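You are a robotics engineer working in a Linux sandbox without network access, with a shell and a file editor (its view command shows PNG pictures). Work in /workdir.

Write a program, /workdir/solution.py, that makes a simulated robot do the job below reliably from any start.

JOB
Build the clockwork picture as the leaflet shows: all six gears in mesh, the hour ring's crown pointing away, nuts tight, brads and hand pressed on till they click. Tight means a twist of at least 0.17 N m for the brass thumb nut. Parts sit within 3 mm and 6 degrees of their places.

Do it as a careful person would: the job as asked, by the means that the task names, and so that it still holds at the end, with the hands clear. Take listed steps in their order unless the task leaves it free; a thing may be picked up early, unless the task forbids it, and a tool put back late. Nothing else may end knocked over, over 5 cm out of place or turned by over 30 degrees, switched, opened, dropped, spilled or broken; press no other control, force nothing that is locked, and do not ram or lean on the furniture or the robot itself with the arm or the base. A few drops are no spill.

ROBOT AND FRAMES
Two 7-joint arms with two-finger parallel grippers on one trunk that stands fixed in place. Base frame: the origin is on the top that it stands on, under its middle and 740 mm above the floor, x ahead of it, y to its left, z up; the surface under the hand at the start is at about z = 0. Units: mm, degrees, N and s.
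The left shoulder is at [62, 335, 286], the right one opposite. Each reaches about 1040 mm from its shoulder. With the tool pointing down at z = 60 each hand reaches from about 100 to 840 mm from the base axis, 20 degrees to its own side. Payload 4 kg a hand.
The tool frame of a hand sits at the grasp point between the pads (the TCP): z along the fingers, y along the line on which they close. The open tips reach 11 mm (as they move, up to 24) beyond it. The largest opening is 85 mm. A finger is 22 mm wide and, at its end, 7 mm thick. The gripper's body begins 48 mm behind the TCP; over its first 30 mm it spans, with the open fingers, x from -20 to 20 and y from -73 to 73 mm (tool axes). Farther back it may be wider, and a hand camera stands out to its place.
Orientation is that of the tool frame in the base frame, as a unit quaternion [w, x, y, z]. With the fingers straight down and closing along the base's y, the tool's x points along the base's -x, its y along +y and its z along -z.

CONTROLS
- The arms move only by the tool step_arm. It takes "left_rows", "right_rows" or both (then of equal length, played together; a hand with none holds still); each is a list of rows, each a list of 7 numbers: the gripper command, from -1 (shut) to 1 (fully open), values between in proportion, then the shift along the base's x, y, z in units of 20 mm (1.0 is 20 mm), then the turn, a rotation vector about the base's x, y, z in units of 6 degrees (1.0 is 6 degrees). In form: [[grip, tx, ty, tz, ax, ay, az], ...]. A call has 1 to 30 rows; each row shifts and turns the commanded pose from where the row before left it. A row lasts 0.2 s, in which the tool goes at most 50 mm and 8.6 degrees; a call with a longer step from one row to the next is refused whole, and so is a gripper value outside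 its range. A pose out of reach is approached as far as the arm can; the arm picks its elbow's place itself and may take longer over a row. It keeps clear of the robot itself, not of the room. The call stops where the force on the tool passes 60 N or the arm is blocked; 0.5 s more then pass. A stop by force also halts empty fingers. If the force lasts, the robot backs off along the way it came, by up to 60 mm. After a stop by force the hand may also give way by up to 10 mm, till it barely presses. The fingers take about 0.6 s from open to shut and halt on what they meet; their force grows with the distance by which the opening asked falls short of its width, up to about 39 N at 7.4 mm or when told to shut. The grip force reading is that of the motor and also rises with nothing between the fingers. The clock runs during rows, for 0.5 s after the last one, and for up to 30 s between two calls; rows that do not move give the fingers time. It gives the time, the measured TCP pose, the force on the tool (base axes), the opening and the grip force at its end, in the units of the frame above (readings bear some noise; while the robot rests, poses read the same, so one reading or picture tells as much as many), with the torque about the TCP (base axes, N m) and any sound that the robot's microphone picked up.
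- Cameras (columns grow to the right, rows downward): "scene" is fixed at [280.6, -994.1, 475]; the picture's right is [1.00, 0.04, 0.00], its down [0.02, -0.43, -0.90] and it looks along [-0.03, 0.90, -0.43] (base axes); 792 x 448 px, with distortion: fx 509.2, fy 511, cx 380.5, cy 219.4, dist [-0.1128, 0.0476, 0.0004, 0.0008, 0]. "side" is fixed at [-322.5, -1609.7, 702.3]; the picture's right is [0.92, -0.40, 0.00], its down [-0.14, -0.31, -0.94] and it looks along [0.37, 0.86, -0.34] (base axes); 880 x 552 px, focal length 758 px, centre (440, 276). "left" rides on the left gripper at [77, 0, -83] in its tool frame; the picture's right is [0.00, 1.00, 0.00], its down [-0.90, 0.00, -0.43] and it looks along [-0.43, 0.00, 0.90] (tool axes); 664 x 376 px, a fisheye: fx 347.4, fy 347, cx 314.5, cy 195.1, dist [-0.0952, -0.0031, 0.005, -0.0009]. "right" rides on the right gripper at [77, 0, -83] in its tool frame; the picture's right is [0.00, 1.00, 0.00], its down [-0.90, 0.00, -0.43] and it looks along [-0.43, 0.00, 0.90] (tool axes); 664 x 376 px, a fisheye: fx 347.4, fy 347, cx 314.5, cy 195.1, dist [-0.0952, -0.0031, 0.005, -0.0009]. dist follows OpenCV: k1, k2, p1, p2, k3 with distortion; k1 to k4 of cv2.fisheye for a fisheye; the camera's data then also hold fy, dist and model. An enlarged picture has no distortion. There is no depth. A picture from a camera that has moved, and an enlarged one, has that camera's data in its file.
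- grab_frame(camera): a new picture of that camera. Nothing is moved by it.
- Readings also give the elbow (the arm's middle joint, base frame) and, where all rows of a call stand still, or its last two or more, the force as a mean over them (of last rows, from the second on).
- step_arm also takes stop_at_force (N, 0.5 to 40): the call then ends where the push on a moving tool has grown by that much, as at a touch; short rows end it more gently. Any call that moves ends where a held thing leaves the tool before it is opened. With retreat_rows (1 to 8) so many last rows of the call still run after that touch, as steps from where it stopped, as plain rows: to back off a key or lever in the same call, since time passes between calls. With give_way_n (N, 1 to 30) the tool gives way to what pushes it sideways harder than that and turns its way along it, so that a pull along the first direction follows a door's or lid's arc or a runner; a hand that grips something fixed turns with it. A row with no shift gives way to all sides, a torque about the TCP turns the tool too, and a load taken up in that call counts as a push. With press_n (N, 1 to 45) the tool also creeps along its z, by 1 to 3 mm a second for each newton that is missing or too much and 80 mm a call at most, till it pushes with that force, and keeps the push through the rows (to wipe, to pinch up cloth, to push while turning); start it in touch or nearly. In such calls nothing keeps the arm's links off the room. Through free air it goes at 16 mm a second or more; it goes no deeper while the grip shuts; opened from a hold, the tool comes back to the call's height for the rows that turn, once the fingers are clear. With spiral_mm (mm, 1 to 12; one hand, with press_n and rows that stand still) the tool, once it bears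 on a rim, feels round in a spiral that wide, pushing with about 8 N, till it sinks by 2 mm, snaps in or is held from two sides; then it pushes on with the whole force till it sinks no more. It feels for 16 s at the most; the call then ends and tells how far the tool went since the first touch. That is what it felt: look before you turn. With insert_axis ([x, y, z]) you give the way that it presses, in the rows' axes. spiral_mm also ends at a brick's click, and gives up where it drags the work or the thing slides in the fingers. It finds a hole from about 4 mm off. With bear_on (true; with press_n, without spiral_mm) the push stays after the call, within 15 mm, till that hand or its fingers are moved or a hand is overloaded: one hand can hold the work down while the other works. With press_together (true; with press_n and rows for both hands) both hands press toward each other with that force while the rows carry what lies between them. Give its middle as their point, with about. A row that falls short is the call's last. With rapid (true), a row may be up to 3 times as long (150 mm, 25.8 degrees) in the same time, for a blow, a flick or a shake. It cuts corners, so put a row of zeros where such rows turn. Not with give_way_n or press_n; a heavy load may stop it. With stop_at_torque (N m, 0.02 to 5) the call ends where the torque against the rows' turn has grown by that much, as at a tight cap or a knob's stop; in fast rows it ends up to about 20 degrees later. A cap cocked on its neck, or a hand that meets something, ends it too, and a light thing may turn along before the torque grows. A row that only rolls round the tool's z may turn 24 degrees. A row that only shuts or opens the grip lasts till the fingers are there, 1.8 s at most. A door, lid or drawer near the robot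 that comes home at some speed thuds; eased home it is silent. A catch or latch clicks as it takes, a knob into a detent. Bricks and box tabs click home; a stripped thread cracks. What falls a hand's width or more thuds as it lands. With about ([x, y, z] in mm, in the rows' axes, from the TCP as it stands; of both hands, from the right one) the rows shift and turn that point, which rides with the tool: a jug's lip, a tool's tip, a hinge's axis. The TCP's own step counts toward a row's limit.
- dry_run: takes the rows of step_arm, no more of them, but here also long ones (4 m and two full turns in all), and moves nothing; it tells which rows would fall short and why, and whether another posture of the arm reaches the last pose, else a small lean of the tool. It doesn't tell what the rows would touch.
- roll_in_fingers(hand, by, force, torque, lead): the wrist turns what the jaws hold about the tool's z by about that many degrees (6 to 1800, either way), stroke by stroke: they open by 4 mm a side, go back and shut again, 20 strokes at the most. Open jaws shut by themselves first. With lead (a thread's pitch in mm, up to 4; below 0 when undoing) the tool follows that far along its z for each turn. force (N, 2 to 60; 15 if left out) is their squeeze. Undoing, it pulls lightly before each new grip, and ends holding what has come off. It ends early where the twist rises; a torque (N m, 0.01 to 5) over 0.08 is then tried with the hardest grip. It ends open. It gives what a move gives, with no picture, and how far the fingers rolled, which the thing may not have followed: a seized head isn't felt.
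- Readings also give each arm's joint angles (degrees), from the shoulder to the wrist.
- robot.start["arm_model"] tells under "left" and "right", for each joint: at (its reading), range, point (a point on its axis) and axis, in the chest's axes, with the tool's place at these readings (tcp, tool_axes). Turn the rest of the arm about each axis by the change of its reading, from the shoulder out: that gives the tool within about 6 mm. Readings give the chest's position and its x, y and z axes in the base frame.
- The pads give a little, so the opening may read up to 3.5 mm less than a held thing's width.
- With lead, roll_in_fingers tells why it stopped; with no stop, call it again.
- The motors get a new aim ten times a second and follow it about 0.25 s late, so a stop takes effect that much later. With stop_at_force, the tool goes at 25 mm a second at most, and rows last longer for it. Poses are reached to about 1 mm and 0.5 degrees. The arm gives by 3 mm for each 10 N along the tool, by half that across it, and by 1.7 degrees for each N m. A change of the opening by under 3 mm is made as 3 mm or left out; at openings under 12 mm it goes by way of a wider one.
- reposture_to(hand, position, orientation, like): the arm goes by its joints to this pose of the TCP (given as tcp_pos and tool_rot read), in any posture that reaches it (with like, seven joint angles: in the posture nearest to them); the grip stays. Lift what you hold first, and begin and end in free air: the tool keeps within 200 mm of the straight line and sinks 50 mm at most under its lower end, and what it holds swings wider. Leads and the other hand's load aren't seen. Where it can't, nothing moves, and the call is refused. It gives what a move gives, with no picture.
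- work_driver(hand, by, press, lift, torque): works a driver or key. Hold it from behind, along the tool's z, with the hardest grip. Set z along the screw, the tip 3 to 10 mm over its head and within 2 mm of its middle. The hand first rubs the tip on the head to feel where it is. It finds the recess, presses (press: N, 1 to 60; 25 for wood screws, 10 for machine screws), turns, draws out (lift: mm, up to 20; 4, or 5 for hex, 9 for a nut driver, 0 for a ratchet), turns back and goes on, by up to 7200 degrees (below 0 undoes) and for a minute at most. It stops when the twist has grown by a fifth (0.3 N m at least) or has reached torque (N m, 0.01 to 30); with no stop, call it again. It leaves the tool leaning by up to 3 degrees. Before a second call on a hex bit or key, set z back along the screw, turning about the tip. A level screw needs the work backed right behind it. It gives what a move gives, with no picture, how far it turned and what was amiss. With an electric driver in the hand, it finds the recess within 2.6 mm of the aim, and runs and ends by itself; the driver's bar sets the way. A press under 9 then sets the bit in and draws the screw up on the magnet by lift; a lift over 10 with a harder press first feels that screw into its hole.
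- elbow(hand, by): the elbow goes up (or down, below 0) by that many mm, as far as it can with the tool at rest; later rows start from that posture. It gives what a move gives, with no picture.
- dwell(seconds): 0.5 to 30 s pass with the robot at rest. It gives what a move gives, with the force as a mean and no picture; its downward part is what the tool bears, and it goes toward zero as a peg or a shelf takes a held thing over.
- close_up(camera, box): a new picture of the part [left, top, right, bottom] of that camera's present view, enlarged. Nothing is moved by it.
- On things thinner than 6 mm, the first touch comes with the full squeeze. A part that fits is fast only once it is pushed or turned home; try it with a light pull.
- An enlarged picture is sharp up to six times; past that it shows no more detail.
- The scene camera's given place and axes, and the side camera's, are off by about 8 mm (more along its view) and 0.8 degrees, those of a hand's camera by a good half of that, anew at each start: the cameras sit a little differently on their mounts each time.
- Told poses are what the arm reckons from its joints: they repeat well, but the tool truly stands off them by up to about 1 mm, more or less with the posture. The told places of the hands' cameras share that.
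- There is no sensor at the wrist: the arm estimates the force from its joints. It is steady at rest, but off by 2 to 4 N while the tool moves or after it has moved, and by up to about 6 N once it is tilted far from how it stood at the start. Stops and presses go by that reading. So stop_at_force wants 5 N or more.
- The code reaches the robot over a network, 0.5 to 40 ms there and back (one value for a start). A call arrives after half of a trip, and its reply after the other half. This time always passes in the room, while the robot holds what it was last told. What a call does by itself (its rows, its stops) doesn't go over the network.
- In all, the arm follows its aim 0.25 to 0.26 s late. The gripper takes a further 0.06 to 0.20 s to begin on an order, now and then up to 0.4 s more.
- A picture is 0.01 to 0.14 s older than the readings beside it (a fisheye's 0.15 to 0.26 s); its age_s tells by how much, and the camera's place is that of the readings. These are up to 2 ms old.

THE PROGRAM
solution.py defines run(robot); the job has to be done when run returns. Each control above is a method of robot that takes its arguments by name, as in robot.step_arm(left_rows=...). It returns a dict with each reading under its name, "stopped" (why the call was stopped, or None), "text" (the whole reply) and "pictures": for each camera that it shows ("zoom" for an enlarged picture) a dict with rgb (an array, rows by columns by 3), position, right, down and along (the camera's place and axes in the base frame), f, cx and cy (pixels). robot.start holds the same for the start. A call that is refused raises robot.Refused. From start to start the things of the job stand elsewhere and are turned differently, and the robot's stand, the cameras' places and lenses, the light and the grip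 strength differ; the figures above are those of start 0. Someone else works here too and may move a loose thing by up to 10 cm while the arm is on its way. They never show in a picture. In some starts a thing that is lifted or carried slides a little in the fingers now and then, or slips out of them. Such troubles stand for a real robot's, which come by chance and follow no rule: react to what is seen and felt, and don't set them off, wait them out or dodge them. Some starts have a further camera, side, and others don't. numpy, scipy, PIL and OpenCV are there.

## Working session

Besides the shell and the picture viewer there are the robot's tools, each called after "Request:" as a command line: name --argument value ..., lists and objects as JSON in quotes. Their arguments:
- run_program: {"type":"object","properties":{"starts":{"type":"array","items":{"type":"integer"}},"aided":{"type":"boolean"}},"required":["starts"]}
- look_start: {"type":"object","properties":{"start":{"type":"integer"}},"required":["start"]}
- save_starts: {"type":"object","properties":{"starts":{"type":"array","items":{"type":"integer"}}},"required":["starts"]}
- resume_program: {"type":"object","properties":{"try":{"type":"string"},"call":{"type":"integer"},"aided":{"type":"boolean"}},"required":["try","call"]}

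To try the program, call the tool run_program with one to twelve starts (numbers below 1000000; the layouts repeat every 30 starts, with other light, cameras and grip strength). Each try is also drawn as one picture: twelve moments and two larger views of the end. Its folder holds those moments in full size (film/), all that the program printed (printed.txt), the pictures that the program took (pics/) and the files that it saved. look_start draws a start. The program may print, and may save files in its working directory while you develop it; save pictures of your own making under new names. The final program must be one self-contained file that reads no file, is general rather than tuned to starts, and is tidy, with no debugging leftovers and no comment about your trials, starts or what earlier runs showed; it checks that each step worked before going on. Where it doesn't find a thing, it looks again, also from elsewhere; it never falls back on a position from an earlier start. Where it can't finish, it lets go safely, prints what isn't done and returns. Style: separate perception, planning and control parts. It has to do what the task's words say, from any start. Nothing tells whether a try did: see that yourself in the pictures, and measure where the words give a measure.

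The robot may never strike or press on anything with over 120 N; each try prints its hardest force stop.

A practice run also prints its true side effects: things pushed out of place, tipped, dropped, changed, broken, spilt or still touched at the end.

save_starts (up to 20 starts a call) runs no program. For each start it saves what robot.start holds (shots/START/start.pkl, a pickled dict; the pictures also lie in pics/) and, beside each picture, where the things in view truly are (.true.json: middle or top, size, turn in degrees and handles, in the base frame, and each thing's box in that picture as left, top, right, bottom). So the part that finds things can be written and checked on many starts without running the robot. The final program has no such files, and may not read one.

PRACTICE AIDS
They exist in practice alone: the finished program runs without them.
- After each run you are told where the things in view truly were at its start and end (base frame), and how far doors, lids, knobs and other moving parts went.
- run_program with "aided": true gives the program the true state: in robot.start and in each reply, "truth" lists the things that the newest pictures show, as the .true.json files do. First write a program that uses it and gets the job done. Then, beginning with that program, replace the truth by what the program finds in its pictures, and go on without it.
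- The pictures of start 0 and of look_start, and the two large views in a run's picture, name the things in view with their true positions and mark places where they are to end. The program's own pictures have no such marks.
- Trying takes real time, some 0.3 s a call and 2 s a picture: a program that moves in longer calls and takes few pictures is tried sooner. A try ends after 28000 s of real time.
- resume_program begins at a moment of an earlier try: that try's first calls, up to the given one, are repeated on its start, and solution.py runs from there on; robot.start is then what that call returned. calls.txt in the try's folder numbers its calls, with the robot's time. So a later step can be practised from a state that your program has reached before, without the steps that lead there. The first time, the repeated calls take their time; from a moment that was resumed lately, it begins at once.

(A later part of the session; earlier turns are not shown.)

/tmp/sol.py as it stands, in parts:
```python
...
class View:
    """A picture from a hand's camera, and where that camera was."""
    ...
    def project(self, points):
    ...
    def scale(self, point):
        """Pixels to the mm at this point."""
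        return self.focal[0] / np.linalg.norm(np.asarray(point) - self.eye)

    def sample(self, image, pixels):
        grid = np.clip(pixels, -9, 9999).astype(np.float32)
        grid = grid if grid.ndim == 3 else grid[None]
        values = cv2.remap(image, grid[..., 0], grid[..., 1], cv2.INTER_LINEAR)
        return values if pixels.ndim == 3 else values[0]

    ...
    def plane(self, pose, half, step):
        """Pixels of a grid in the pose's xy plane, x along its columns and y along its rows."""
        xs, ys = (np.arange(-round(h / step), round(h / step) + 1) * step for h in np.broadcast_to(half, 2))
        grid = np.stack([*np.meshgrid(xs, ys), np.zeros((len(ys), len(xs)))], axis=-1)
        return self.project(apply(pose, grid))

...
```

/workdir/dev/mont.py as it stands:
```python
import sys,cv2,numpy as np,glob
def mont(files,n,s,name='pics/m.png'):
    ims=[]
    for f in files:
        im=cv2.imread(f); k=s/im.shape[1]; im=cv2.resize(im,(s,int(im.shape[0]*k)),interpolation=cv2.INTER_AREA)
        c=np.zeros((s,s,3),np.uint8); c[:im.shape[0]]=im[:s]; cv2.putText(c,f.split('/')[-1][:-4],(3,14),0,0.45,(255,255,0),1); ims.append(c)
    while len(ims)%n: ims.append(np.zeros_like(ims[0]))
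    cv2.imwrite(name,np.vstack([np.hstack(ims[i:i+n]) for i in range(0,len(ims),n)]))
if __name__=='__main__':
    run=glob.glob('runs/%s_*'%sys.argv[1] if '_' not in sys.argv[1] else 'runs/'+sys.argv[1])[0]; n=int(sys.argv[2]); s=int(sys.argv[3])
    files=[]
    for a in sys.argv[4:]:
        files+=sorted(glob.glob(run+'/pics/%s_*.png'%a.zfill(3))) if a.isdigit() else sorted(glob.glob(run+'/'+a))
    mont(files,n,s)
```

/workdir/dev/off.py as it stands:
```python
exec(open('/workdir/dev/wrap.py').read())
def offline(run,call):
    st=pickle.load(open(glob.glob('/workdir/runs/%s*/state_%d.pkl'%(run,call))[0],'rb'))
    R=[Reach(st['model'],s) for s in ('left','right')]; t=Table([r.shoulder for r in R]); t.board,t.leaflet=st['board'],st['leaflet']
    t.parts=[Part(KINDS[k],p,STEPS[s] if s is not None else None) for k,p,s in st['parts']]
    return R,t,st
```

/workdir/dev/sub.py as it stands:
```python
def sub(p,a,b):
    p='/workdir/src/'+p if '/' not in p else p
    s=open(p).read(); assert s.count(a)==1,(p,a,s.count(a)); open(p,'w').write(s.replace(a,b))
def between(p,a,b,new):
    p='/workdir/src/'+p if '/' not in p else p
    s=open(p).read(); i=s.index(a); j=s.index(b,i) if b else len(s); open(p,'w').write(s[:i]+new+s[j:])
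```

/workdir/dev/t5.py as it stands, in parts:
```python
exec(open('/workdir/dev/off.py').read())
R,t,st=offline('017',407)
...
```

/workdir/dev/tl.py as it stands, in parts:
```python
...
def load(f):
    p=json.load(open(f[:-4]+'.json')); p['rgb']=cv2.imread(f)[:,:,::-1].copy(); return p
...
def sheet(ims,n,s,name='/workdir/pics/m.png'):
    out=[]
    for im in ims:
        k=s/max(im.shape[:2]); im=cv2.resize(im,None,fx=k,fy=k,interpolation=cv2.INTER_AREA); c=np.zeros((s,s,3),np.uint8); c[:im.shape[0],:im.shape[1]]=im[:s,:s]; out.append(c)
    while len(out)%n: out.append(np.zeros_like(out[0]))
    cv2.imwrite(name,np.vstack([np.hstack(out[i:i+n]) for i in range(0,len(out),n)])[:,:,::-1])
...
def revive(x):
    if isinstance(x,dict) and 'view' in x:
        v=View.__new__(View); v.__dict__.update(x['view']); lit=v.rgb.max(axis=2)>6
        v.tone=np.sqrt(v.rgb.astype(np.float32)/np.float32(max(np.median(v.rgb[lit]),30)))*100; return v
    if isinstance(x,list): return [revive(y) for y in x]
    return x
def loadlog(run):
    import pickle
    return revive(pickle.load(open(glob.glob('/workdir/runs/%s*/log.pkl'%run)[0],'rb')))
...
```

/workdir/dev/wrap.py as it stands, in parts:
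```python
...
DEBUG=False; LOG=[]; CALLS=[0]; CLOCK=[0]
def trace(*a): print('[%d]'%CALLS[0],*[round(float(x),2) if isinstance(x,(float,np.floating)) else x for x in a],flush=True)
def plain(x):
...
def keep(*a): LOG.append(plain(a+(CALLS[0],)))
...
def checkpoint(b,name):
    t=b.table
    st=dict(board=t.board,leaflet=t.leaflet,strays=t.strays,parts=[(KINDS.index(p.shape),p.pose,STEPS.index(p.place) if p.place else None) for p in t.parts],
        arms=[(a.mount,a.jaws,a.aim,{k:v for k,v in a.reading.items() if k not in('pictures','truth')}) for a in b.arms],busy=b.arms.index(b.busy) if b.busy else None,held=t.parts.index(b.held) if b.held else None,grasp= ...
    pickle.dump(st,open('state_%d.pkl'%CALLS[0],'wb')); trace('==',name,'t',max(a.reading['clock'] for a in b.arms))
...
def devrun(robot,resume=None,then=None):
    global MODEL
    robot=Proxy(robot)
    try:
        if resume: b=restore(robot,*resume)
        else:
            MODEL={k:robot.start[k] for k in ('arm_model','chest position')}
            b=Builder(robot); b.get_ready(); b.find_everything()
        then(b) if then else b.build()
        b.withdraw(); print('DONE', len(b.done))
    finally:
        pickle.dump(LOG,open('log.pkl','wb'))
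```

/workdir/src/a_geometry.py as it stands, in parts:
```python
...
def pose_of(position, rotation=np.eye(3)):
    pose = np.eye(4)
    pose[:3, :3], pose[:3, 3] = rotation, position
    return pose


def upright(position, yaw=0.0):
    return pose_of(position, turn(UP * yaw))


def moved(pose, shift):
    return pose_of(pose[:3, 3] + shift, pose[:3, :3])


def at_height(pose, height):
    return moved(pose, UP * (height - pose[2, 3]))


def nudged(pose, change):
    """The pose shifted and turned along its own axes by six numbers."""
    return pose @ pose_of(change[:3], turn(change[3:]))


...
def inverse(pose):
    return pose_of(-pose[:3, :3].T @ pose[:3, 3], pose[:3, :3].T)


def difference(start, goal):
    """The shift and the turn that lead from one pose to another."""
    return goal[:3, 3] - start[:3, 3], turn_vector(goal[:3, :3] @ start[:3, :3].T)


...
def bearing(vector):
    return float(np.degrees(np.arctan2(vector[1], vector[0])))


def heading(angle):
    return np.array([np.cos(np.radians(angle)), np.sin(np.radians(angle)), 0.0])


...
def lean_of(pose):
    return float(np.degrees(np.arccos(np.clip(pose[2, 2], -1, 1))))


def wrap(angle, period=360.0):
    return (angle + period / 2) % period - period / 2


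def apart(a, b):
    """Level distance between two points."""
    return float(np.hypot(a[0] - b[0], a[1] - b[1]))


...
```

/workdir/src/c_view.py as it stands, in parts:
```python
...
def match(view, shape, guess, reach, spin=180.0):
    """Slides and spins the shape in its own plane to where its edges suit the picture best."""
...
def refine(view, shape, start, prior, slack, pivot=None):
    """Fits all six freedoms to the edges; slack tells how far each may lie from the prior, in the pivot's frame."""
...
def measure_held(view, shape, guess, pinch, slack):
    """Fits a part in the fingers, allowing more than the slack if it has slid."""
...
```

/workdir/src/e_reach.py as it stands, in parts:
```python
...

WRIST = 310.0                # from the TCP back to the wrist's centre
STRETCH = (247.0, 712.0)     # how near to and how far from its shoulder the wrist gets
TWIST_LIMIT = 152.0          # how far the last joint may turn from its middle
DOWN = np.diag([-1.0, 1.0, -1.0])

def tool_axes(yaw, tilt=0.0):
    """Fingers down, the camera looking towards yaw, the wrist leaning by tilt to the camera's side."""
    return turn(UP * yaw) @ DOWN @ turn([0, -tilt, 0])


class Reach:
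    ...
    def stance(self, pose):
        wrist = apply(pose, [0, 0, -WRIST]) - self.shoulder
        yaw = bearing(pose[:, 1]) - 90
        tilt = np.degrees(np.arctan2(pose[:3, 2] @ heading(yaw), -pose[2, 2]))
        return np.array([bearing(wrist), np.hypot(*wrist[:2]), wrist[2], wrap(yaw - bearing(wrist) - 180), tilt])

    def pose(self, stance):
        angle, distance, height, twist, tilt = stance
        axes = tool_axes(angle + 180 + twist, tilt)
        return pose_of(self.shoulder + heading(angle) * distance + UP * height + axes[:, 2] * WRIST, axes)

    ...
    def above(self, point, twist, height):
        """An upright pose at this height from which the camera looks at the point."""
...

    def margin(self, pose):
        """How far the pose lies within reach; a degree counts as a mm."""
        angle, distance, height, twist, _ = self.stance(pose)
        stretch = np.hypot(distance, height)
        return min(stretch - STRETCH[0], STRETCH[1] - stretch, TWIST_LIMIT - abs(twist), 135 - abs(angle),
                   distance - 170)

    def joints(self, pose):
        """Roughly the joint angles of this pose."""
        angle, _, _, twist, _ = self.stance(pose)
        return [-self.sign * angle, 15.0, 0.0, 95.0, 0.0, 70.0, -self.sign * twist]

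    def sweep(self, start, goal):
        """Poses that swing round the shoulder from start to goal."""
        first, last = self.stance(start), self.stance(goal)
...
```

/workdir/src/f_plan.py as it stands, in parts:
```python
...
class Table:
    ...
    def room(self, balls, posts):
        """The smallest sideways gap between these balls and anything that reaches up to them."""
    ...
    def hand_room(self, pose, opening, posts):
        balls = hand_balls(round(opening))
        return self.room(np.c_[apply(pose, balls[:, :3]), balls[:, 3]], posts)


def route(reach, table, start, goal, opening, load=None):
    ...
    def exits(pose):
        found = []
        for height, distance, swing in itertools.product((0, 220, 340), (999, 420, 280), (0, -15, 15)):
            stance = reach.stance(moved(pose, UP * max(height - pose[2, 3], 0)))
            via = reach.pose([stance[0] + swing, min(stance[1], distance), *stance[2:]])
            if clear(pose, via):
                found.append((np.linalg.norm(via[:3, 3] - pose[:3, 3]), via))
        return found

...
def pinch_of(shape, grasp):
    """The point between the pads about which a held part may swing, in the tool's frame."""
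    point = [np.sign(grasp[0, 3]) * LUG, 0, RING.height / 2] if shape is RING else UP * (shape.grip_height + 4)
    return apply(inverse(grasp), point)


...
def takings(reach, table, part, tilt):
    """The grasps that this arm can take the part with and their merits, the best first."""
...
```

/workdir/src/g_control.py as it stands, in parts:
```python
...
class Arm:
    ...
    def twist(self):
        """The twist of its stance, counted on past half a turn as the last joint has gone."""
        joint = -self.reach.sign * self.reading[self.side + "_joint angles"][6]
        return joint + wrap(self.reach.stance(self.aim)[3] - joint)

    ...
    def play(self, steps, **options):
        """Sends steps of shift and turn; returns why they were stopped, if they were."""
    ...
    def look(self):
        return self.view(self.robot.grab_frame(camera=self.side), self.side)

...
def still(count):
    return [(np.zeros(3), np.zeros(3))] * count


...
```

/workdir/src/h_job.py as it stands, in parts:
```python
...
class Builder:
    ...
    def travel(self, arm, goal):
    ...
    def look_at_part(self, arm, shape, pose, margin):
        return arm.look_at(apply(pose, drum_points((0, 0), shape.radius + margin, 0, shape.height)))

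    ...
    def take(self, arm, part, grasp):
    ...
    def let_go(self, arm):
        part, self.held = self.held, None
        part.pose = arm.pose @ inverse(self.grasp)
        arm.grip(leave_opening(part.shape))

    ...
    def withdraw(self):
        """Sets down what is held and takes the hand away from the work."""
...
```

View /workdir/pics/m.png

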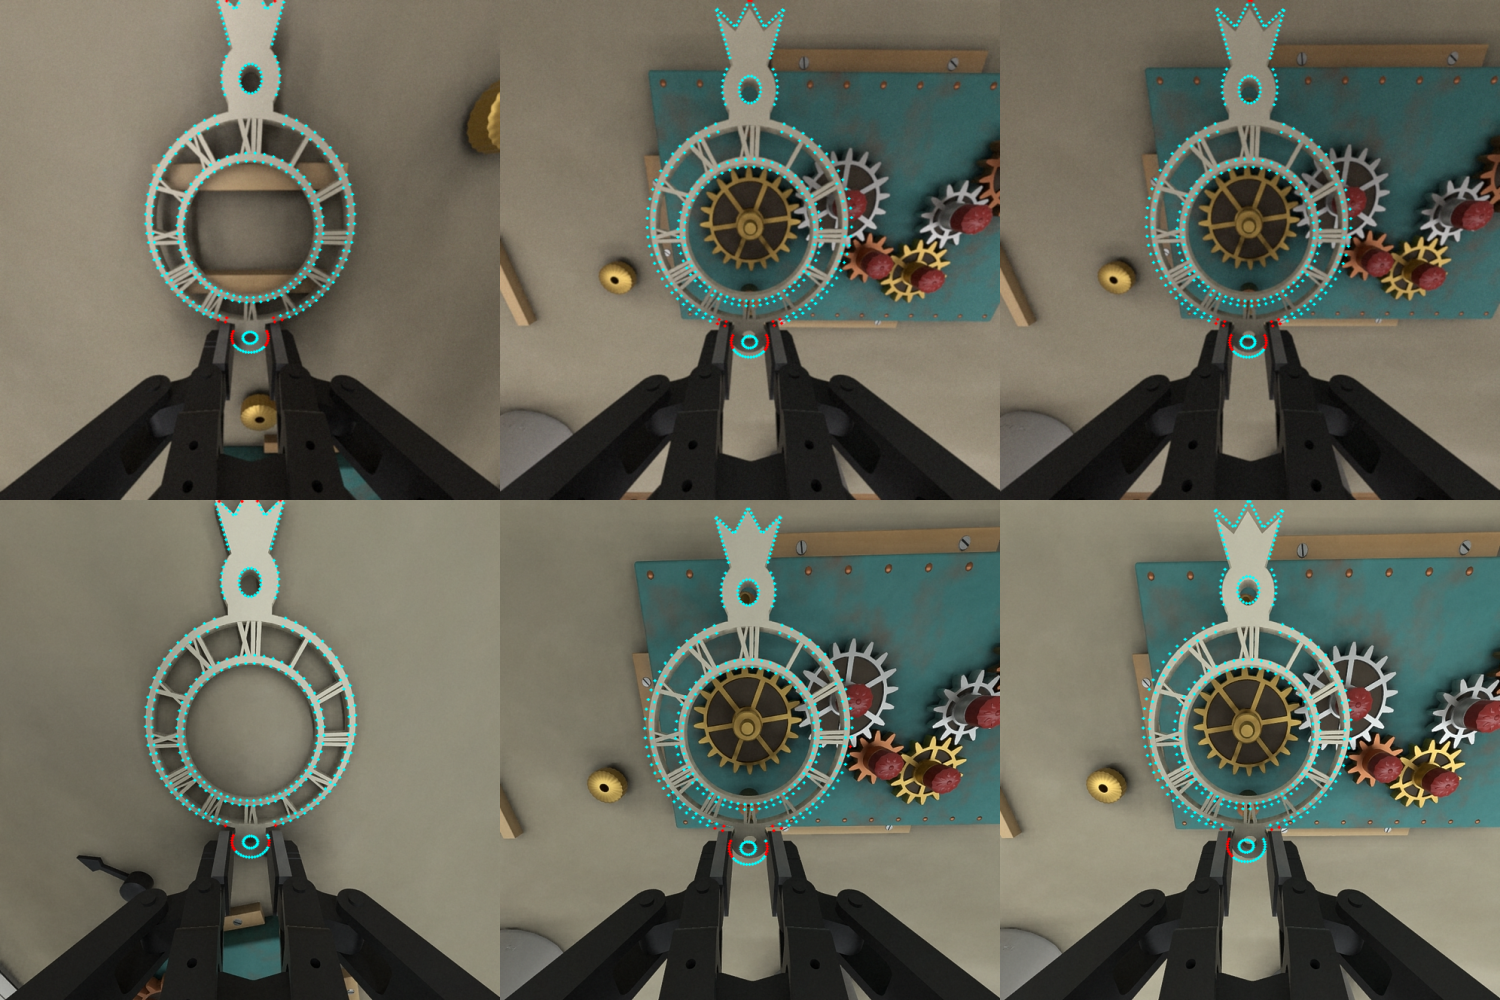

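```bash
cd /workdir && python - <<'E'
exec(open('dev/sub.py').read())
between('c_view.py','def measure_held','def measure_on_pin','''def measure_held(view, shape, guess, pinch, slack):
    """Fits a part in the fingers, allowing more than the slack if it has slid or swung."""
    fit = refine(view, shape, match(view, shape, guess, 8, 15), guess, slack, pinch)
    if fit.quality > 0.68 and np.linalg.norm(difference(guess, fit.pose)[0]) < 1.6:
        return fit
    for sunk, swing in itertools.product((0, 2.5, 5), (0, -4, 4) if shape is RING else (0,)):
        slid = moved(nudged(pinch, [0, 0, 0, 0, swing, 0]) @ inverse(pinch) @ guess, -UP * sunk)
        other = refine(view, shape, match(view, shape, slid, 8, 15), slid, (6, 1, 4, 1, 6, 8), pinch)
        fit = max(fit, other, key=lambda one: one.extent)
    return fit


''')
E
python - <<'E'
exec(open('dev/tl.py').read())
import pickle
L=revive(pickle.load(open('dev/ringheld.pkl','rb')))
for _,v,name,guess,tool,old,call in L:
    t=time.time(); g=inverse(guess)@tool
    f=measure_held(v,RING,guess,tool@pose_of(pinch_of(RING,g)),(2,.5,1,.4,1.5,3))
    print(call,(np.array(difference(guess,f.pose))@tool[:3,:3]).ravel(),round(f.quality,2),round(f.extent,2),round(time.time()-t,1))
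E
for s in 4 5 6 7 8 9; do echo "--- $s"; grep " held \[" runs/025_start$s/printed.txt | python3 -c "
import sys,re
for l in sys.stdin:
    v=[float(x) for x in re.findall(r'-?\d+\.\d*',l.split('] [')[1])]
    if max(abs(x) for x in v[:3])>1.3 or max(abs(x) for x in v[3:5])>1.5 or v[6]<.72: print(l.strip())
"; grep "spiral\|press 35\|press 45" runs/025_start$s/printed.txt | cut -c1-150; done
```

```text
408 [-0.01  0.49  0.01 -0.1   0.11  0.45] 0.85 0.75 0.0
412 [-0.36 -0.05  4.83 -0.1  -4.48 -0.01] 0.85 0.8 0.4
415 [-0.2  -0.24  4.63 -0.16 -4.5  -0.12] 0.86 0.81 0.4
428 [-0.03  0.03  0.12  0.    0.09 -0.22] 0.82 0.76 0.0
432 [-0.85  0.68  4.66 -0.02 -4.54 -0.06] 0.85 0.81 0.5
435 [-0.89  0.38  4.85 -0.05 -4.54 -0.11] 0.86 0.82 0.4
446 [-0.17 -0.38 -0.01 -0.01  0.18  0.27] 0.81 0.74 0.0
450 [-0.35  0.52  0.06 -0.12  0.16 -0.08] 0.8 0.73 0.0
--- 4
[261]   press 35 [ 0.53 -0.36 -2.59] [-3.6, 7.6, 33.9]
--- 5
[412]   held [57.79  0.34 18.98] [-1.7   0.13  0.98  0.31 -2.84 -0.11] 0.28 0.26
[415]   held [57.79  0.34 18.98] [-1.57 -0.5   0.72 -0.22 -2.75  0.21] 0.29 0.27
[432]   held [57.22 -0.83 25.13] [-1.78  0.23  1.05 -0.14 -5.06  0.35] 0.33 0.31
[435]   held [57.22 -0.83 25.13] [-1.76 -0.57  1.08  0.03 -2.34  0.87] 0.25 0.24
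--- 6
[382]   spiral -0.23 [-1.77  0.13] stopped in row 2 (left hand): it sank and bears again, or is held from two sides; the commanded pose is now the mea
--- 7
[398]   spiral -0.7 [ 1.89 -0.94] stopped in row 2 (right hand): it sank and bears again, or is held from two sides; the commanded pose is now the mea
--- 8
--- 9
```

```bash
cd /workdir && sed -n 250,266p runs/025_start6/printed.txt | cut -c1-200; grep -A8 "left the tool" runs/025_start5/printed.txt runs/025_start7/printed.txt | cut -d: -f2- | cut -c1-170; ls runs/025_start6/pics | sed -n 1,400p | awk -F_ '$1>=449 && $1<=466' | grep png | tr '\n' ' '; python dev/mont.py 025_start6 3 420 458 459 462 465; sed -n 446,460p runs/025_start6/calls.txt
```

```text
[430] == step 15 brass thumb nut t 957.9
[434]   lies brass thumb nut right [158.97 326.66   0.05   0.03   0.01  -2.82] 0.99 0.8 [  73.88  594.21   35.26 -126.24   20.01]
[436]     feel [0.46 0.8  1.08] [-1.4, 0.3, 1.7] None
[437]   opening 24.4 [0.46 0.8  0.98]
[442]     feel [0.16 0.8  2.15] [-1.2, 1.1, 3.1] None
[446]   lies brass thumb nut right [223.07 182.46  -0.02   0.    -0.   120.16] 0.99 0.8 [ 72.21 536.34  51.65  18.05   0.  ]
[448]     feel [0.43 0.04 0.97] [-0.9, 0.5, -0.2] None
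[449]   opening 24.8 [0.43 0.04 1.07]
[450]   held [-0.04 -0.43 28.52] [ 0.19  0.17  0.07 -0.    0.03  0.01] 1.0 0.67
Setback: the right arm did not get there: stopped in row 6 (right hand): the held thing left the tool; the commanded pose is now the measured one
[451] == setback t 1005.9
[454]     blob [264.2 191. ] 15.16 brass thumb nut
[456]   lies brass thumb nut right [265.4  190.21  -0.04   0.01   0.02   8.16] 0.51 0.41 [ 68.67 559.9   51.62 -90.66   0.  ]
[459]     blob [264. 192.] 15.62 brass thumb nut
[460]     blob [421.  81.] 39.32 None
Setback: the brass thumb nut was not where it had been
[460] == setback t 1018.4
Setback: the left arm did not get there: stopped in row 5 (left hand): the held thing left the tool; the commanded pose is now the measured one
runs/025_start5/printed.txt-[140] == setback t 238.9
runs/025_start5/printed.txt-[143]     blob [425.   348.27] 18.12 smallest copper gear
runs/025_start5/printed.txt-[144]     blob [541. 208.] 33.06 None
runs/025_start5/printed.txt-[145]     blob [291.47 340.41] 13.48 None
runs/025_start5/printed.txt-[147]   lies smallest copper gear left [423.06 348.91  -0.07  -0.02  -0.01 -16.72] 0.99 0.99 [  2.96 364.19  55.98  30.33   0.01]
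runs/025_start5/printed.txt-[149]     feel [-0.26 -0.22 -0.33] [-1.4, -0.5, -0.6] None
runs/025_start5/printed.txt-[150]   opening 16.0 [-0.16 -0.22 -0.23]
runs/025_start5/printed.txt-[151]   held [ 0.27 -0.15 31.67] [ 0.05  0.07  0.06 -0.04  0.03  0.15] 0.98 0.57
--
Setback: the left arm did not get there: stopped in row 5 (left hand): the held thing left the tool; the commanded pose is now the measured one
runs/025_start7/printed.txt-[109] == setback t 192.7
runs/025_start7/printed.txt-[112]     blob [390.51 134.24] 33.11 largest brass gear
runs/025_start7/printed.txt-[113]     blob [287.  47.] 9.9 None
runs/025_start7/printed.txt-[114]     blob [291. 141.] 12.73 None
runs/025_start7/printed.txt-[115]     blob [708.05 382.99] 67.45 None
runs/025_start7/printed.txt-[116]     blob [646.53 511.65] 27.15 None
runs/025_start7/printed.txt-[117]     blob [184.91 511.34] 24.35 None
runs/025_start7/printed.txt-[119]   lies largest brass gear left [390.03 135.09  -0.13   0.11  -0.09   7.05] 0.81 0.81 [ -30.66  383.32   55.9  -102.31    0.05]
451_zoom.png 455_zoom.png 458_zoom.png 459_zoom.png 446 998.4 s close_up
447 1000.0 s step_arm
448 1003.1 s step_arm
449 1004.2 s step_arm
450 1004.3 s close_up
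451 1005.9 s step_arm
452 1008.0 s step_arm
453 1008.1 s grab_frame
454 1008.3 s close_up
455 1013.6 s step_arm
456 1013.6 s close_up
457 1018.4 s step_arm
458 1018.4 s grab_frame
459 1018.6 s close_up
460 1019.0 s close_up
```

View /workdir/pics/m.png

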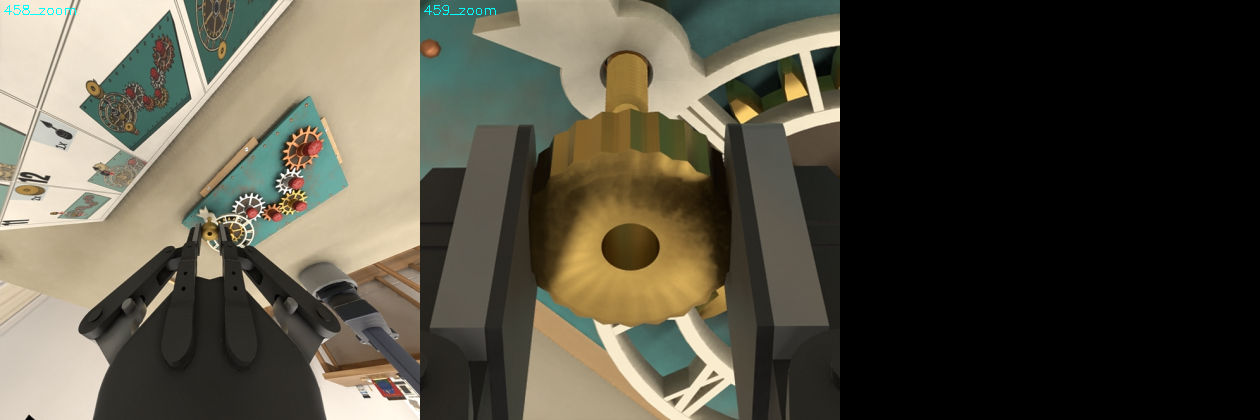

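```bash
cd /workdir && python - <<'E'
exec(open('dev/tl.py').read())
L=[x for x in loadlog('025_start6') if x[0]=='lies' and x[2]=='brass thumb nut']
print([x[-1] for x in L])
sheet([L[k][1].rgb for k in (2,3,4)],3,420)
E
```

```text
[408, 434, 446, 456, 462, 468, 474, 480, 491, 497]
```

View /workdir/pics/m.png

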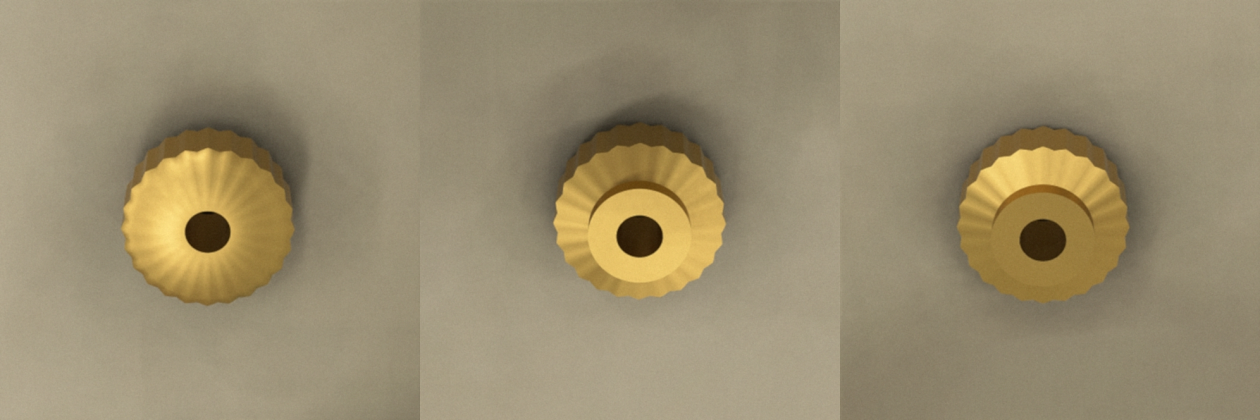

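```bash
cd /workdir && grep -B3 -A4 "left the tool" runs/01[6-9]*/printed.txt runs/02[0-4]*/printed.txt | cut -c1-200 | sed 's#runs/##;s#/printed.txt##' | head -50; python - <<'E'
import json,glob
f=sorted(glob.glob('/workdir/shots/0/pics/*.true.json'))[0]
d=json.load(open(f)); print(d.keys()); print(d['things'][0])
E
```

```text
021_start6-[437]   lies brass thumb nut right [159.74 326.66   0.     0.     0.    -2.74] 0.98 0.79 [  73.71  596.82   35.28 -124.65   19.99]
021_start6-[439]     feel [0.26 0.76 0.13] [-2.1, -0.3, -0.4] None
021_start6-[440]   opening 24.4 [0.26 0.76 0.03]
021_start6:Setback: the right arm did not get there: stopped in row 13 (right hand): the held thing left the tool; the commanded pose is now the measured one
021_start6-[442] == setback t 1021.3
021_start6-[445]     blob [248.93 150.  ] 15.07 None
021_start6-[446]     blob [-38. 218.] 34.06 None
021_start6-[447]     blob [-42. 485.] 70.66 None
dict_keys(['time_s', 'things'])
{'name': 'largest brass gear', 'centre': [491.0, 263.0, 14.0], 'size': [65.0, 65.0, 28.0], 'yaw': -48.0, 'tilt': 0, 'foot_top_z': [0.0, 28.0], 'box': [416, 179, 459, 222]}
```

```bash
cd /workdir && python - <<'E'
exec(open('dev/sub.py').read())
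between('e_reach.py','    def margin(self','    def joints','''    def margin(self, pose):
        """How far the pose lies within reach, and the wrist from its stops; a degree counts as a mm."""
        angle, distance, height, _, _ = self.stance(pose)
        stretch = np.hypot(distance, height)
        droop = (np.arccos(np.clip((stretch ** 2 + FOREARM ** 2 - UPPER_ARM ** 2) / (2 * stretch * FOREARM), -1, 1))
                 - np.arctan2(height, distance))
        forearm = heading(angle) * np.cos(droop) - UP * np.sin(droop)
        hinge = np.cross(forearm, pose[:3, 2])
        bend = np.degrees(np.arccos(np.clip(forearm @ pose[:3, 2], -1, 1)))
        twist = bearing([-hinge @ pose[:3, 1], hinge @ pose[:3, 0]])
        return min(stretch - STRETCH[0], STRETCH[1] - stretch, TWIST_LIMIT - abs(twist), 135 - abs(angle),
                   distance - 170, 2 * (BEND_LIMIT - bend), 100 * hinge @ heading(angle + 90))

''')
sub('e_reach.py','''WRIST = 310.0                # from''','''UPPER_ARM, FOREARM = 421.0, 314.0
WRIST = 310.0                # from''')
sub('e_reach.py','''DOWN = np''','''BEND_LIMIT = 110.0           # how far the wrist may bend
DOWN = np''')
sub('/workdir/dev/wrap.py',"def trace(*a): print('[%d]'%CALLS[0],*[round(float(x),2) if isinstance(x,(float,np.floating)) else x for x in a],flush=True)",
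"""import builtins
def trace(*a):
    with open('trace.txt','a') as f: builtins.print('[%d]'%CALLS[0],*[round(float(x),2) if isinstance(x,(float,np.floating)) else x for x in a],file=f)
def print(*a,**k):
    if CALLS[0] and os.getcwd()!='/workdir': trace(*a); builtins.print('[%d]'%CALLS[0],' '.join(map(str,a))[:130])
    else: builtins.print(*a,**k)""")
sub('/workdir/dev/wrap.py',"""        b.withdraw(); print('DONE', len(b.done))
""","""        b.withdraw(); print('DONE', len(b.done))
    except Setback as why: print('GAVE UP',why)
""")
E
python - <<'E'
exec(open('dev/off.py').read())
R,t,st=offline('025_start4',int(sorted(glob.glob('runs/025_start4/state_*'),key=lambda f:int(f.split('_')[-1][:-4]))[0].split('_')[-1][:-4]))
print(sorted(int(f.split('_')[-1][:-4]) for f in glob.glob('runs/025_start4/state_*'))[:3])
r=R[0]
for d in (280,400,550,650):
  for tilt in (40,-50):
    print(d,tilt,[int(r.margin(r.pose([-40,d,-40,tw,tilt]))) for tw in range(-180,180,20)])
E
python - <<'E'
exec(open('/workdir/dev/off.py').read())
R,t,st=offline('025_start4',473)
# a top view of the board for the cleats
fs=sorted(glob.glob('runs/025_start4/pics/*_zoom.png'))[:8]
ims=[]
for k,f in enumerate(fs[:3]):
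    v=View(load(f),st['arms'][1][0]); px=v.plane(t.board@pose_of([0,0,-6]),(110,160),0.5); im=v.sample(v.rgb,px).copy()
    for y in range(-160,161,20): cv2.line(im,(0,(y+160)*2),(8,(y+160)*2),(255,255,0),1); cv2.putText(im,str(y),(10,(y+160)*2+4),0,.35,(255,255,0))
    for x in range(-100,101,20): cv2.line(im,((x+110)*2,0),((x+110)*2,8),(255,255,0),1); cv2.putText(im,str(x),((x+110)*2-8,18),0,.35,(255,255,0))
    ims.append(im)
cv2.imwrite('pics/m.png',np.hstack(ims)[:,:,::-1]); print(fs)
E
```

```text
[94, 111, 131]
280 40 [-73, -70, -59, -42, -21, 0, 21, 35, 35, 35, 35, 35, 21, 0, -21, -42, -59, -70]
280 -50 [-28, -24, -20, -18, -17, -21, -46, -66, -79, -84, -79, -66, -46, -21, -17, -18, -20, -24]
400 40 [-44, -40, -30, -13, 6, 28, 49, 65, 76, 80, 76, 65, 49, 28, 6, -13, -30, -40]
400 -50 [-28, -22, -18, -14, -11, -10, -22, -42, -55, -59, -55, -42, -22, -10, -11, -14, -18, -22]
550 40 [-6, -3, 5, 19, 36, 54, 71, 77, 69, 67, 69, 77, 71, 54, 36, 19, 5, -3]
550 -50 [-28, -16, -5, 4, 12, 18, 7, -9, -19, -27, -19, -9, 7, 18, 12, 4, -5, -16]
650 40 [-28, 25, 33, 43, 55, 60, 60, 45, 35, 31, 35, 45, 60, 60, 55, 43, 33, 25]
650 -50 [-28, -11, 3, 16, 27, 37, 29, 17, 9, 7, 9, 17, 29, 37, 27, 16, 3, -11]
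['runs/025_start4/pics/030_zoom.png', 'runs/025_start4/pics/032_zoom.png', 'runs/025_start4/pics/035_zoom.png', 'runs/025_start4/pics/037_zoom.png', 'runs/025_start4/pics/042_zoom.png', 'runs/025_start4/pics/043_zoom.png', 'runs/025_start4/pics/044_zoom.png', 'runs/025_start4/pics/045_zoom.png']
```

View /workdir/pics/m.png

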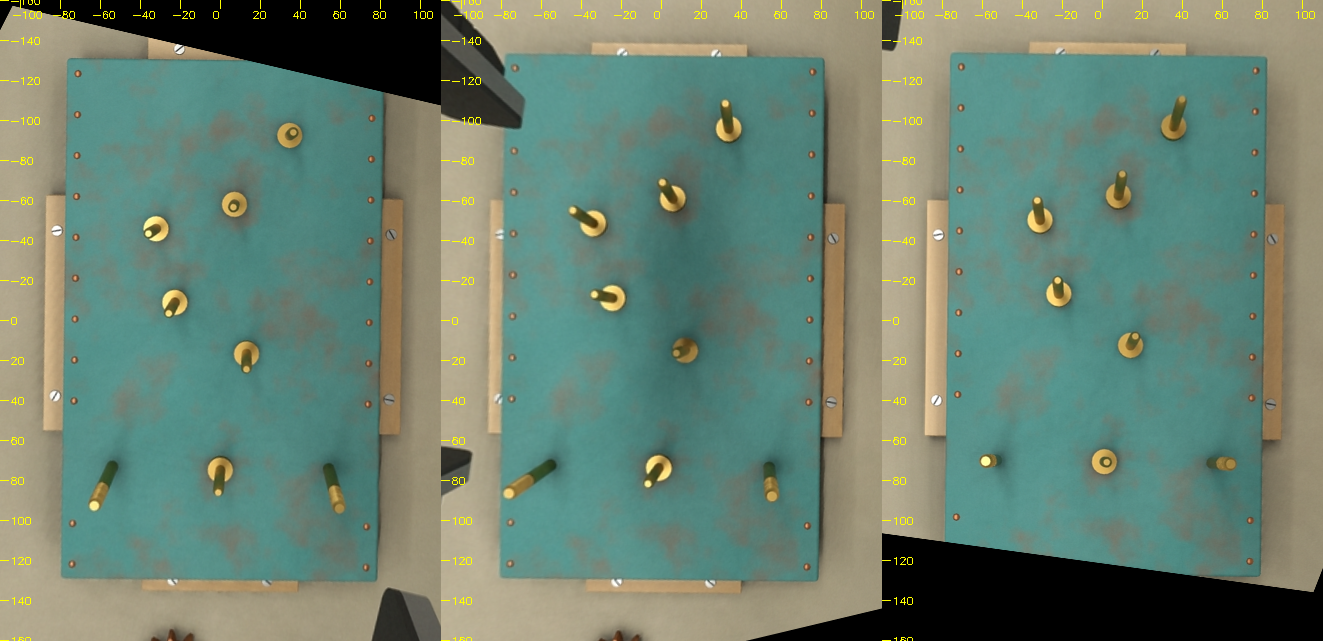

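```bash
cd /workdir && python - <<'E'
exec(open('dev/sub.py').read())
between('e_reach.py','        twist = bearing([-hinge','    def joints','''        roll = bearing([hinge @ heading(angle + 90), hinge @ np.cross(forearm, heading(angle + 90))])
        twist = bearing([-hinge @ pose[:3, 1], hinge @ pose[:3, 0]])
        return min(stretch - STRETCH[0], STRETCH[1] - stretch, distance - 170, 135 - abs(angle),
                   TWIST_LIMIT - abs(twist), 135 - abs(roll), 3 * (bend - BEND[0]), 3 * (BEND[1] - bend))

''')
sub('e_reach.py','BEND_LIMIT = 110.0           # how far the wrist may bend','BEND = (10.0, 110.0)         # how little and how much the wrist may bend')
sub('f_plan.py','''        for height, distance, swing in itertools.product((0, 220, 340), (999, 420, 280), (0, -15, 15)):
            stance = reach.stance(moved(pose, UP * max(height - pose[2, 3], 0)))
            via''','''        level = pose_of(pose[:3, 3], tool_axes(bearing(pose[:, 1]) - 90))
        for base, height, distance, swing in itertools.product([pose] + [level] * (lean_of(pose) < 170), (0, 220, 340),
                                                               (999, 420, 280), (0, -15, 15)):
            stance = reach.stance(at_height(base, max(height, pose[2, 3])))
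            via''')
E
python - <<'E'
exec(open('dev/off.py').read())
R,t,st=offline('025_start4',94)
r=R[0]
for d in (280,400,550,650):
  for tilt in (40,-50):
    print(d,tilt,[int(r.margin(r.pose([-40,d,-40,tw,tilt]))) for tw in range(-180,180,20)])
E
cat > solution.py <<'E'
exec(open('/workdir/dev/wrap.py').read())
def scatter(b):
    t=b.table; rng=np.random.default_rng(1)
    todo=[p for p in t.parts if p.shape is not RING]
    todo.sort(key=lambda p:p.shape in GEARS)
    for n,part in enumerate(todo):
      try:
        opts=[(m,r,g) for r in b.reaches for m,g in takings(r,t,part,35)[:1]]
        if not opts: trace('no grasp',part.shape.name); continue
        _,reach,g=max(opts,key=lambda o:o[0]); arm=b.arms[b.reaches.index(reach)]
        try: b.take(arm,part,g)
        except Setback as why:
            trace(why)
            try: b.take(arm,part,g)
            except Setback as why: trace(why); continue
        tilt=-80 if part.shape in GEARS or n%2==0 else -55
        posts=t.posts(but=part); best=None
        for x in range(120,520,30):
          for y in range(-560,561,30):
            if t.room(np.array([[x,y,0,part.shape.radius+35]]),posts)<0: continue
            for yaw in range(0,360,20):
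                p=pose_of([x,y,85 if tilt<-60 else 45],tool_axes(yaw,tilt)); m=min(reach.margin(p),reach.margin(at_height(p,92)))
                if m>10:
                    s=min(m,25)-apart((x,y),part.pose[:3,3])/20
                    if (best is None or s>best[0]) and t.hand_room(p,40,posts)>10: best=(s,p)
        p=best[1]
        b.travel(arm,at_height(p,92)); arm.go([p],pace=15)
        b.let_go(arm); arm.play(still(3)); part.pose=upright([*part.pose[:2,3],0])
        trace('dropped',part.shape.name,part.pose[:2,3],tilt,arm.reading[arm.side+'_joint angles'],reach.stance(p))
        b.travel(arm,reach.above(part.pose[:3,3],0,200))
        v=arm.look(); keep('wide',v,part.shape.name,part.pose)
        tr=arm.robot.grab_frame(camera=arm.side).get('truth')
        tr=tr['things'] if isinstance(tr,dict) else tr
        near=[x for x in tr if x['name']==part.shape.name]
        if near:
            x=min(near,key=lambda x:apart(x['centre'],part.pose[:3,3])); trace('truth',x); part.pose=upright([*x['centre'][:2],0])
        for tw in (0,100):
            b.travel(arm,reach.above(part.pose[:3,3],tw,125))
            keep('fallen',b.look_at_part(arm,part.shape,part.pose,25),part.shape.name,part.pose)
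      except Setback as why:
        trace('failed',why)
        if b.held: b.let_go(b.busy)
    checkpoint(b,'scattered')
def run(robot): devrun(robot,('025_start4',94),scatter)
E
```

```text
280 40 [-45, -27, -10, 7, 26, 35, 35, 35, 35, 35, 35, 35, 35, 35, 26, 7, -10, -27]
280 -50 [-28, -24, -20, -18, -17, -18, -19, -22, -26, -45, -26, -22, -19, -18, -17, -18, -20, -24]
400 40 [-45, -16, 8, 31, 51, 69, 86, 95, 95, 95, 95, 95, 86, 69, 51, 31, 8, -16]
400 -50 [-28, -22, -18, -14, -11, -10, -11, -14, -20, -45, -20, -14, -11, -10, -11, -14, -18, -22]
550 40 [-45, 8, 44, 64, 74, 85, 95, 95, 95, 95, 95, 95, 95, 85, 74, 64, 44, 8]
550 -50 [-28, -16, -5, 4, 12, 18, 22, 21, 8, -44, 8, 21, 22, 18, 12, 4, -5, -16]
650 40 [-28, 25, 51, 60, 60, 60, 60, 60, 53, 47, 53, 60, 60, 60, 60, 60, 51, 25]
650 -50 [-28, -11, 3, 16, 27, 37, 46, 56, 18, -17, 18, 56, 46, 37, 27, 16, 3, -11]
```

Request:
resume_program --try "025_start4" --call 94 --aided true

```text
start 4: the program crashed; ended at 645 s after 206 calls; force stops 0; side effects: none; picture: runs/026_start4/film.png
truly, at the start (base frame, mm): largest brass gear middle [144.0, 25.0, 14.0], turned -136.0 degrees; large pewter gear middle [128.0, -456.0, 7.0], turned -116.0 degrees; smallest copper gear middle [292.0, 184.0, 7.0], turned -169.0 degrees; medium brass gear middle [121.0, -136.0, 7.0], turned -94.0 degrees; small pewter gear middle [316.0, -327.0, 7.0], turned 108.0 degrees; broad copper gear middle [311.0, -218.0, 7.0], turned -31.0 degrees; copper spacer middle [233.0, 199.0, 7.0], turned 161.0 degrees; copper spacer middle [400.0, 352.0, 7.0], turned -95.0 degrees; hour ring middle [265.0, 302.0, 12.0], turned 0.0 degrees; enamel brad middle [300.0, -389.0, 6.0], turned -167.0 degrees; enamel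 brad middle [164.0, -55.0, 6.0], turned -39.0 degrees; enamel brad middle [460.0, -170.0, 6.0], turned 146.0 degrees; enamel brad middle [447.0, 30.0, 6.0], turned -123.0 degrees; enamel brad middle [169.0, 369.0, 6.0], turned 131.0 degrees; brass thumb nut middle [318.0, 486.0, 7.0], turned 3.0 degrees; brass thumb nut middle [364.0, 198.0, 7.0], turned 39.0 degrees
truly, at the end (base frame, mm): largest brass gear middle [191.0, -592.0, 14.0], turned -173.0 degrees; large pewter gear middle [127.0, -456.0, 7.0], turned -118.0 degrees; smallest copper gear middle [292.0, 184.0, 7.0], turned -169.0 degrees; medium brass gear middle [397.0, -487.0, 7.0], turned 96.0 degrees; small pewter gear middle [316.0, -327.0, 7.0], turned 108.0 degrees; broad copper gear middle [383.0, -265.0, 7.0], turned -32.0 degrees; copper spacer middle [231.0, -390.0, 7.0], turned 121.0 degrees; copper spacer middle [379.0, -637.0, 8.0], turned -39.0 degrees; hour ring middle [265.0, 302.0, 12.0], turned 0.0 degrees; enamel brad middle [290.0, -400.0, 8.0], turned 154.0 degrees; enamel brad middle [168.0, -49.0, 6.0], turned -38.0 degrees; enamel brad middle [479.0, -314.0, 6.0], turned -48.0 degrees; enamel brad middle [447.0, 310.0, 8.0], turned 86.0 degrees; enamel brad middle [154.0, -261.0, 8.0], turned -93.0 degrees; brass thumb nut middle [316.0, -464.0, 13.0], turned -28.0 degrees; brass thumb nut middle [385.0, -310.0, 13.0], turned 147.0 degrees
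Traceback (most recent call last):
  File "solution.py", line 11, in scatter
    try: b.take(arm,part,g)
         ~~~~~~^^^^^^^^^^^^
  File "src", line 1346, in take
<run_path>.Setback: the broad copper gear was not where it had been

During handling of the above exception, another exception occurred:

Traceback (most recent call last):
  File "solution.py", line 44, in run
    def run(robot): devrun(robot,('025_start4',94),scatter)
                    ~~~~~~^^^^^^^^^^^^^^^^^^^^^^^^^^^^^^^^^
  File "<string>", line 50, in devrun
  File "solution.py", line 14, in scatter
    try: b.take(arm,part,g)
         ~~~~~~^^^^^^^^^^^^
  File "src", line 1344, in take
ValueError: list.remove(x): x not in list
```

```bash
cd /workdir && grep "dropped\|truth\|failed\|no grasp\|MISS" runs/026_start4/trace.txt | cut -c1-200; python - <<'E'
exec(open('dev/tl.py').read())
import pickle
L=[x for x in loadlog('026_start4') if x[0]=='fallen']
def crop(v,p,r=26):
    c=v.project(p[:3,3]+UP*6); k=int(r*v.scale(p[:3,3])); im=np.pad(v.rgb,((k,k),(k,k),(0,0))); u,w=np.clip(c,0,v.rgb.shape[1::-1]).astype(int); return im[w:w+2*k,u:u+2*k]
sheet([crop(e[1],e[3],max(24,KIT_R)) for e in L for KIT_R in [[s.radius for s in KIT if s.name==e[2]][0]+5]],6,250)
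print([(e[2],e[-1]) for e in L[::2]])
E
```

```text
[116] dropped clock hand [ 182.95 -300.06] -55 [34.1, 90.5, -73.1, 50.6, 22.4, 71.4, 93.6] [ -53.9   659.95  -62.99 -106.1   -55.  ]
[117] failed the left arm has no clear way
[128] dropped enamel brad [ 539.1  -320.04] -80 [96.3, 94.4, 67.5, 46.0, 15.7, 50.6, -106.5] [ -77.43  666.05 -146.97   77.43  -80.  ]
[132] truth {'name': 'enamel brad', 'centre': [479.0, -314.0, 6.0], 'size': [16.0, 16.0, 11.0], 'yaw': -48.0, 'tilt': 0, 'foot_top_z': [0.0, 11.0]}
[147] dropped enamel brad [ 285.5  -434.73] -55 [35.3, 82.1, -54.3, 58.2, -0.6, 32.2, 80.9] [-54.78 636.71 -62.99 -65.22 -55.  ]
[151] truth {'name': 'enamel brad', 'centre': [290.0, -400.0, 8.0], 'size': [16.0, 16.0, 11.0], 'yaw': 154.0, 'tilt': 90, 'foot_top_z': [-2.0, 19.0]}
[167] dropped copper spacer [ 185.36 -429.33] -80 [42.6, 89.8, -42.1, 42.8, -42.6, 64.1, 118.9] [ -54.77  665.8  -146.97  -85.23  -80.  ]
[168] failed the left arm has no clear way
[180] dropped brass thumb nut [ 375.1  -316.07] -55 [22.3, 75.8, -43.3, 67.4, -21.1, 39.1, 102.6] [-41.2  607.58 -62.99 -78.8  -55.  ]
[184] truth {'name': 'brass thumb nut', 'centre': [385.0, -310.0, 13.0], 'size': [25.0, 25.0, 14.0], 'yaw': 147.0, 'tilt': 90, 'foot_top_z': [-4.0, 29.0]}
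[201] dropped copper spacer [ 215.46 -400.12] -80 [36.1, 91.8, -51.8, 45.4, -30.4, 63.3, 116.1] [ -51.14  659.93 -146.97  -88.86  -80.  ]
[205] truth {'name': 'copper spacer', 'centre': [231.0, -390.0, 7.0], 'size': [15.0, 15.0, 14.0], 'yaw': 121.0, 'tilt': 180, 'foot_top_z': [0.0, 14.0]}
[221] dropped enamel brad [ 120.92 -259.79] -55 [47.2, 84.3, -47.7, 41.2, -1.3, 86.7, 113.6] [ -59.75  683.12  -62.99 -120.25  -55.  ]
[222] failed the left arm has no clear way
[234] dropped brass thumb nut [ 314.9  -465.91] -80 [31.6, 99.5, -75.8, 45.7, -7.1, 41.3, 104.2] [ -50.1   659.2  -146.97  -69.9   -80.  ]
[238] truth {'name': 'brass thumb nut', 'centre': [316.0, -464.0, 13.0], 'size': [25.0, 25.0, 14.0], 'yaw': -28.0, 'tilt': 90, 'foot_top_z': [-2.0, 27.0]}
[239] failed the left camera does not face what it should see
[253] dropped enamel brad [476.98 210.87] -55 [82.7, 73.3, 15.9, 54.1, 43.2, 68.5, -119.1] [ 76.61 654.54 -62.99 -96.61 -55.  ]
[257] truth {'name': 'enamel brad', 'centre': [447.0, 310.0, 8.0], 'size': [16.0, 16.0, 11.0], 'yaw': 86.0, 'tilt': 90, 'foot_top_z': [-3.0, 19.0]}
[274] dropped largest brass gear [ 191.94 -559.55] -80 [46.6, 109.0, -105.3, 42.5, 35.6, 32.7, 82.4] [ -63.05  668.27 -146.97  -56.95  -80.  ]
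[275] failed the left arm has no clear way
[287] dropped medium brass gear [ 413.6  -534.75] -80 [35.8, 105.7, -95.8, 40.0, 20.7, 24.0, 87.7] [ -52.03  671.61 -146.97  -47.97  -80.  ]
[291] truth {'name': 'medium brass gear', 'centre': [397.0, -487.0, 7.0], 'size': [47.0, 46.0, 14.0], 'yaw': 96.0, 'tilt': 180, 'foot_top_z': [0.0, 14.0]}
[292] failed the left camera does not face what it should see
[('enamel brad', 134), ('enamel brad', 153), ('brass thumb nut', 186), ('copper spacer', 207), ('enamel brad', 259)]
```

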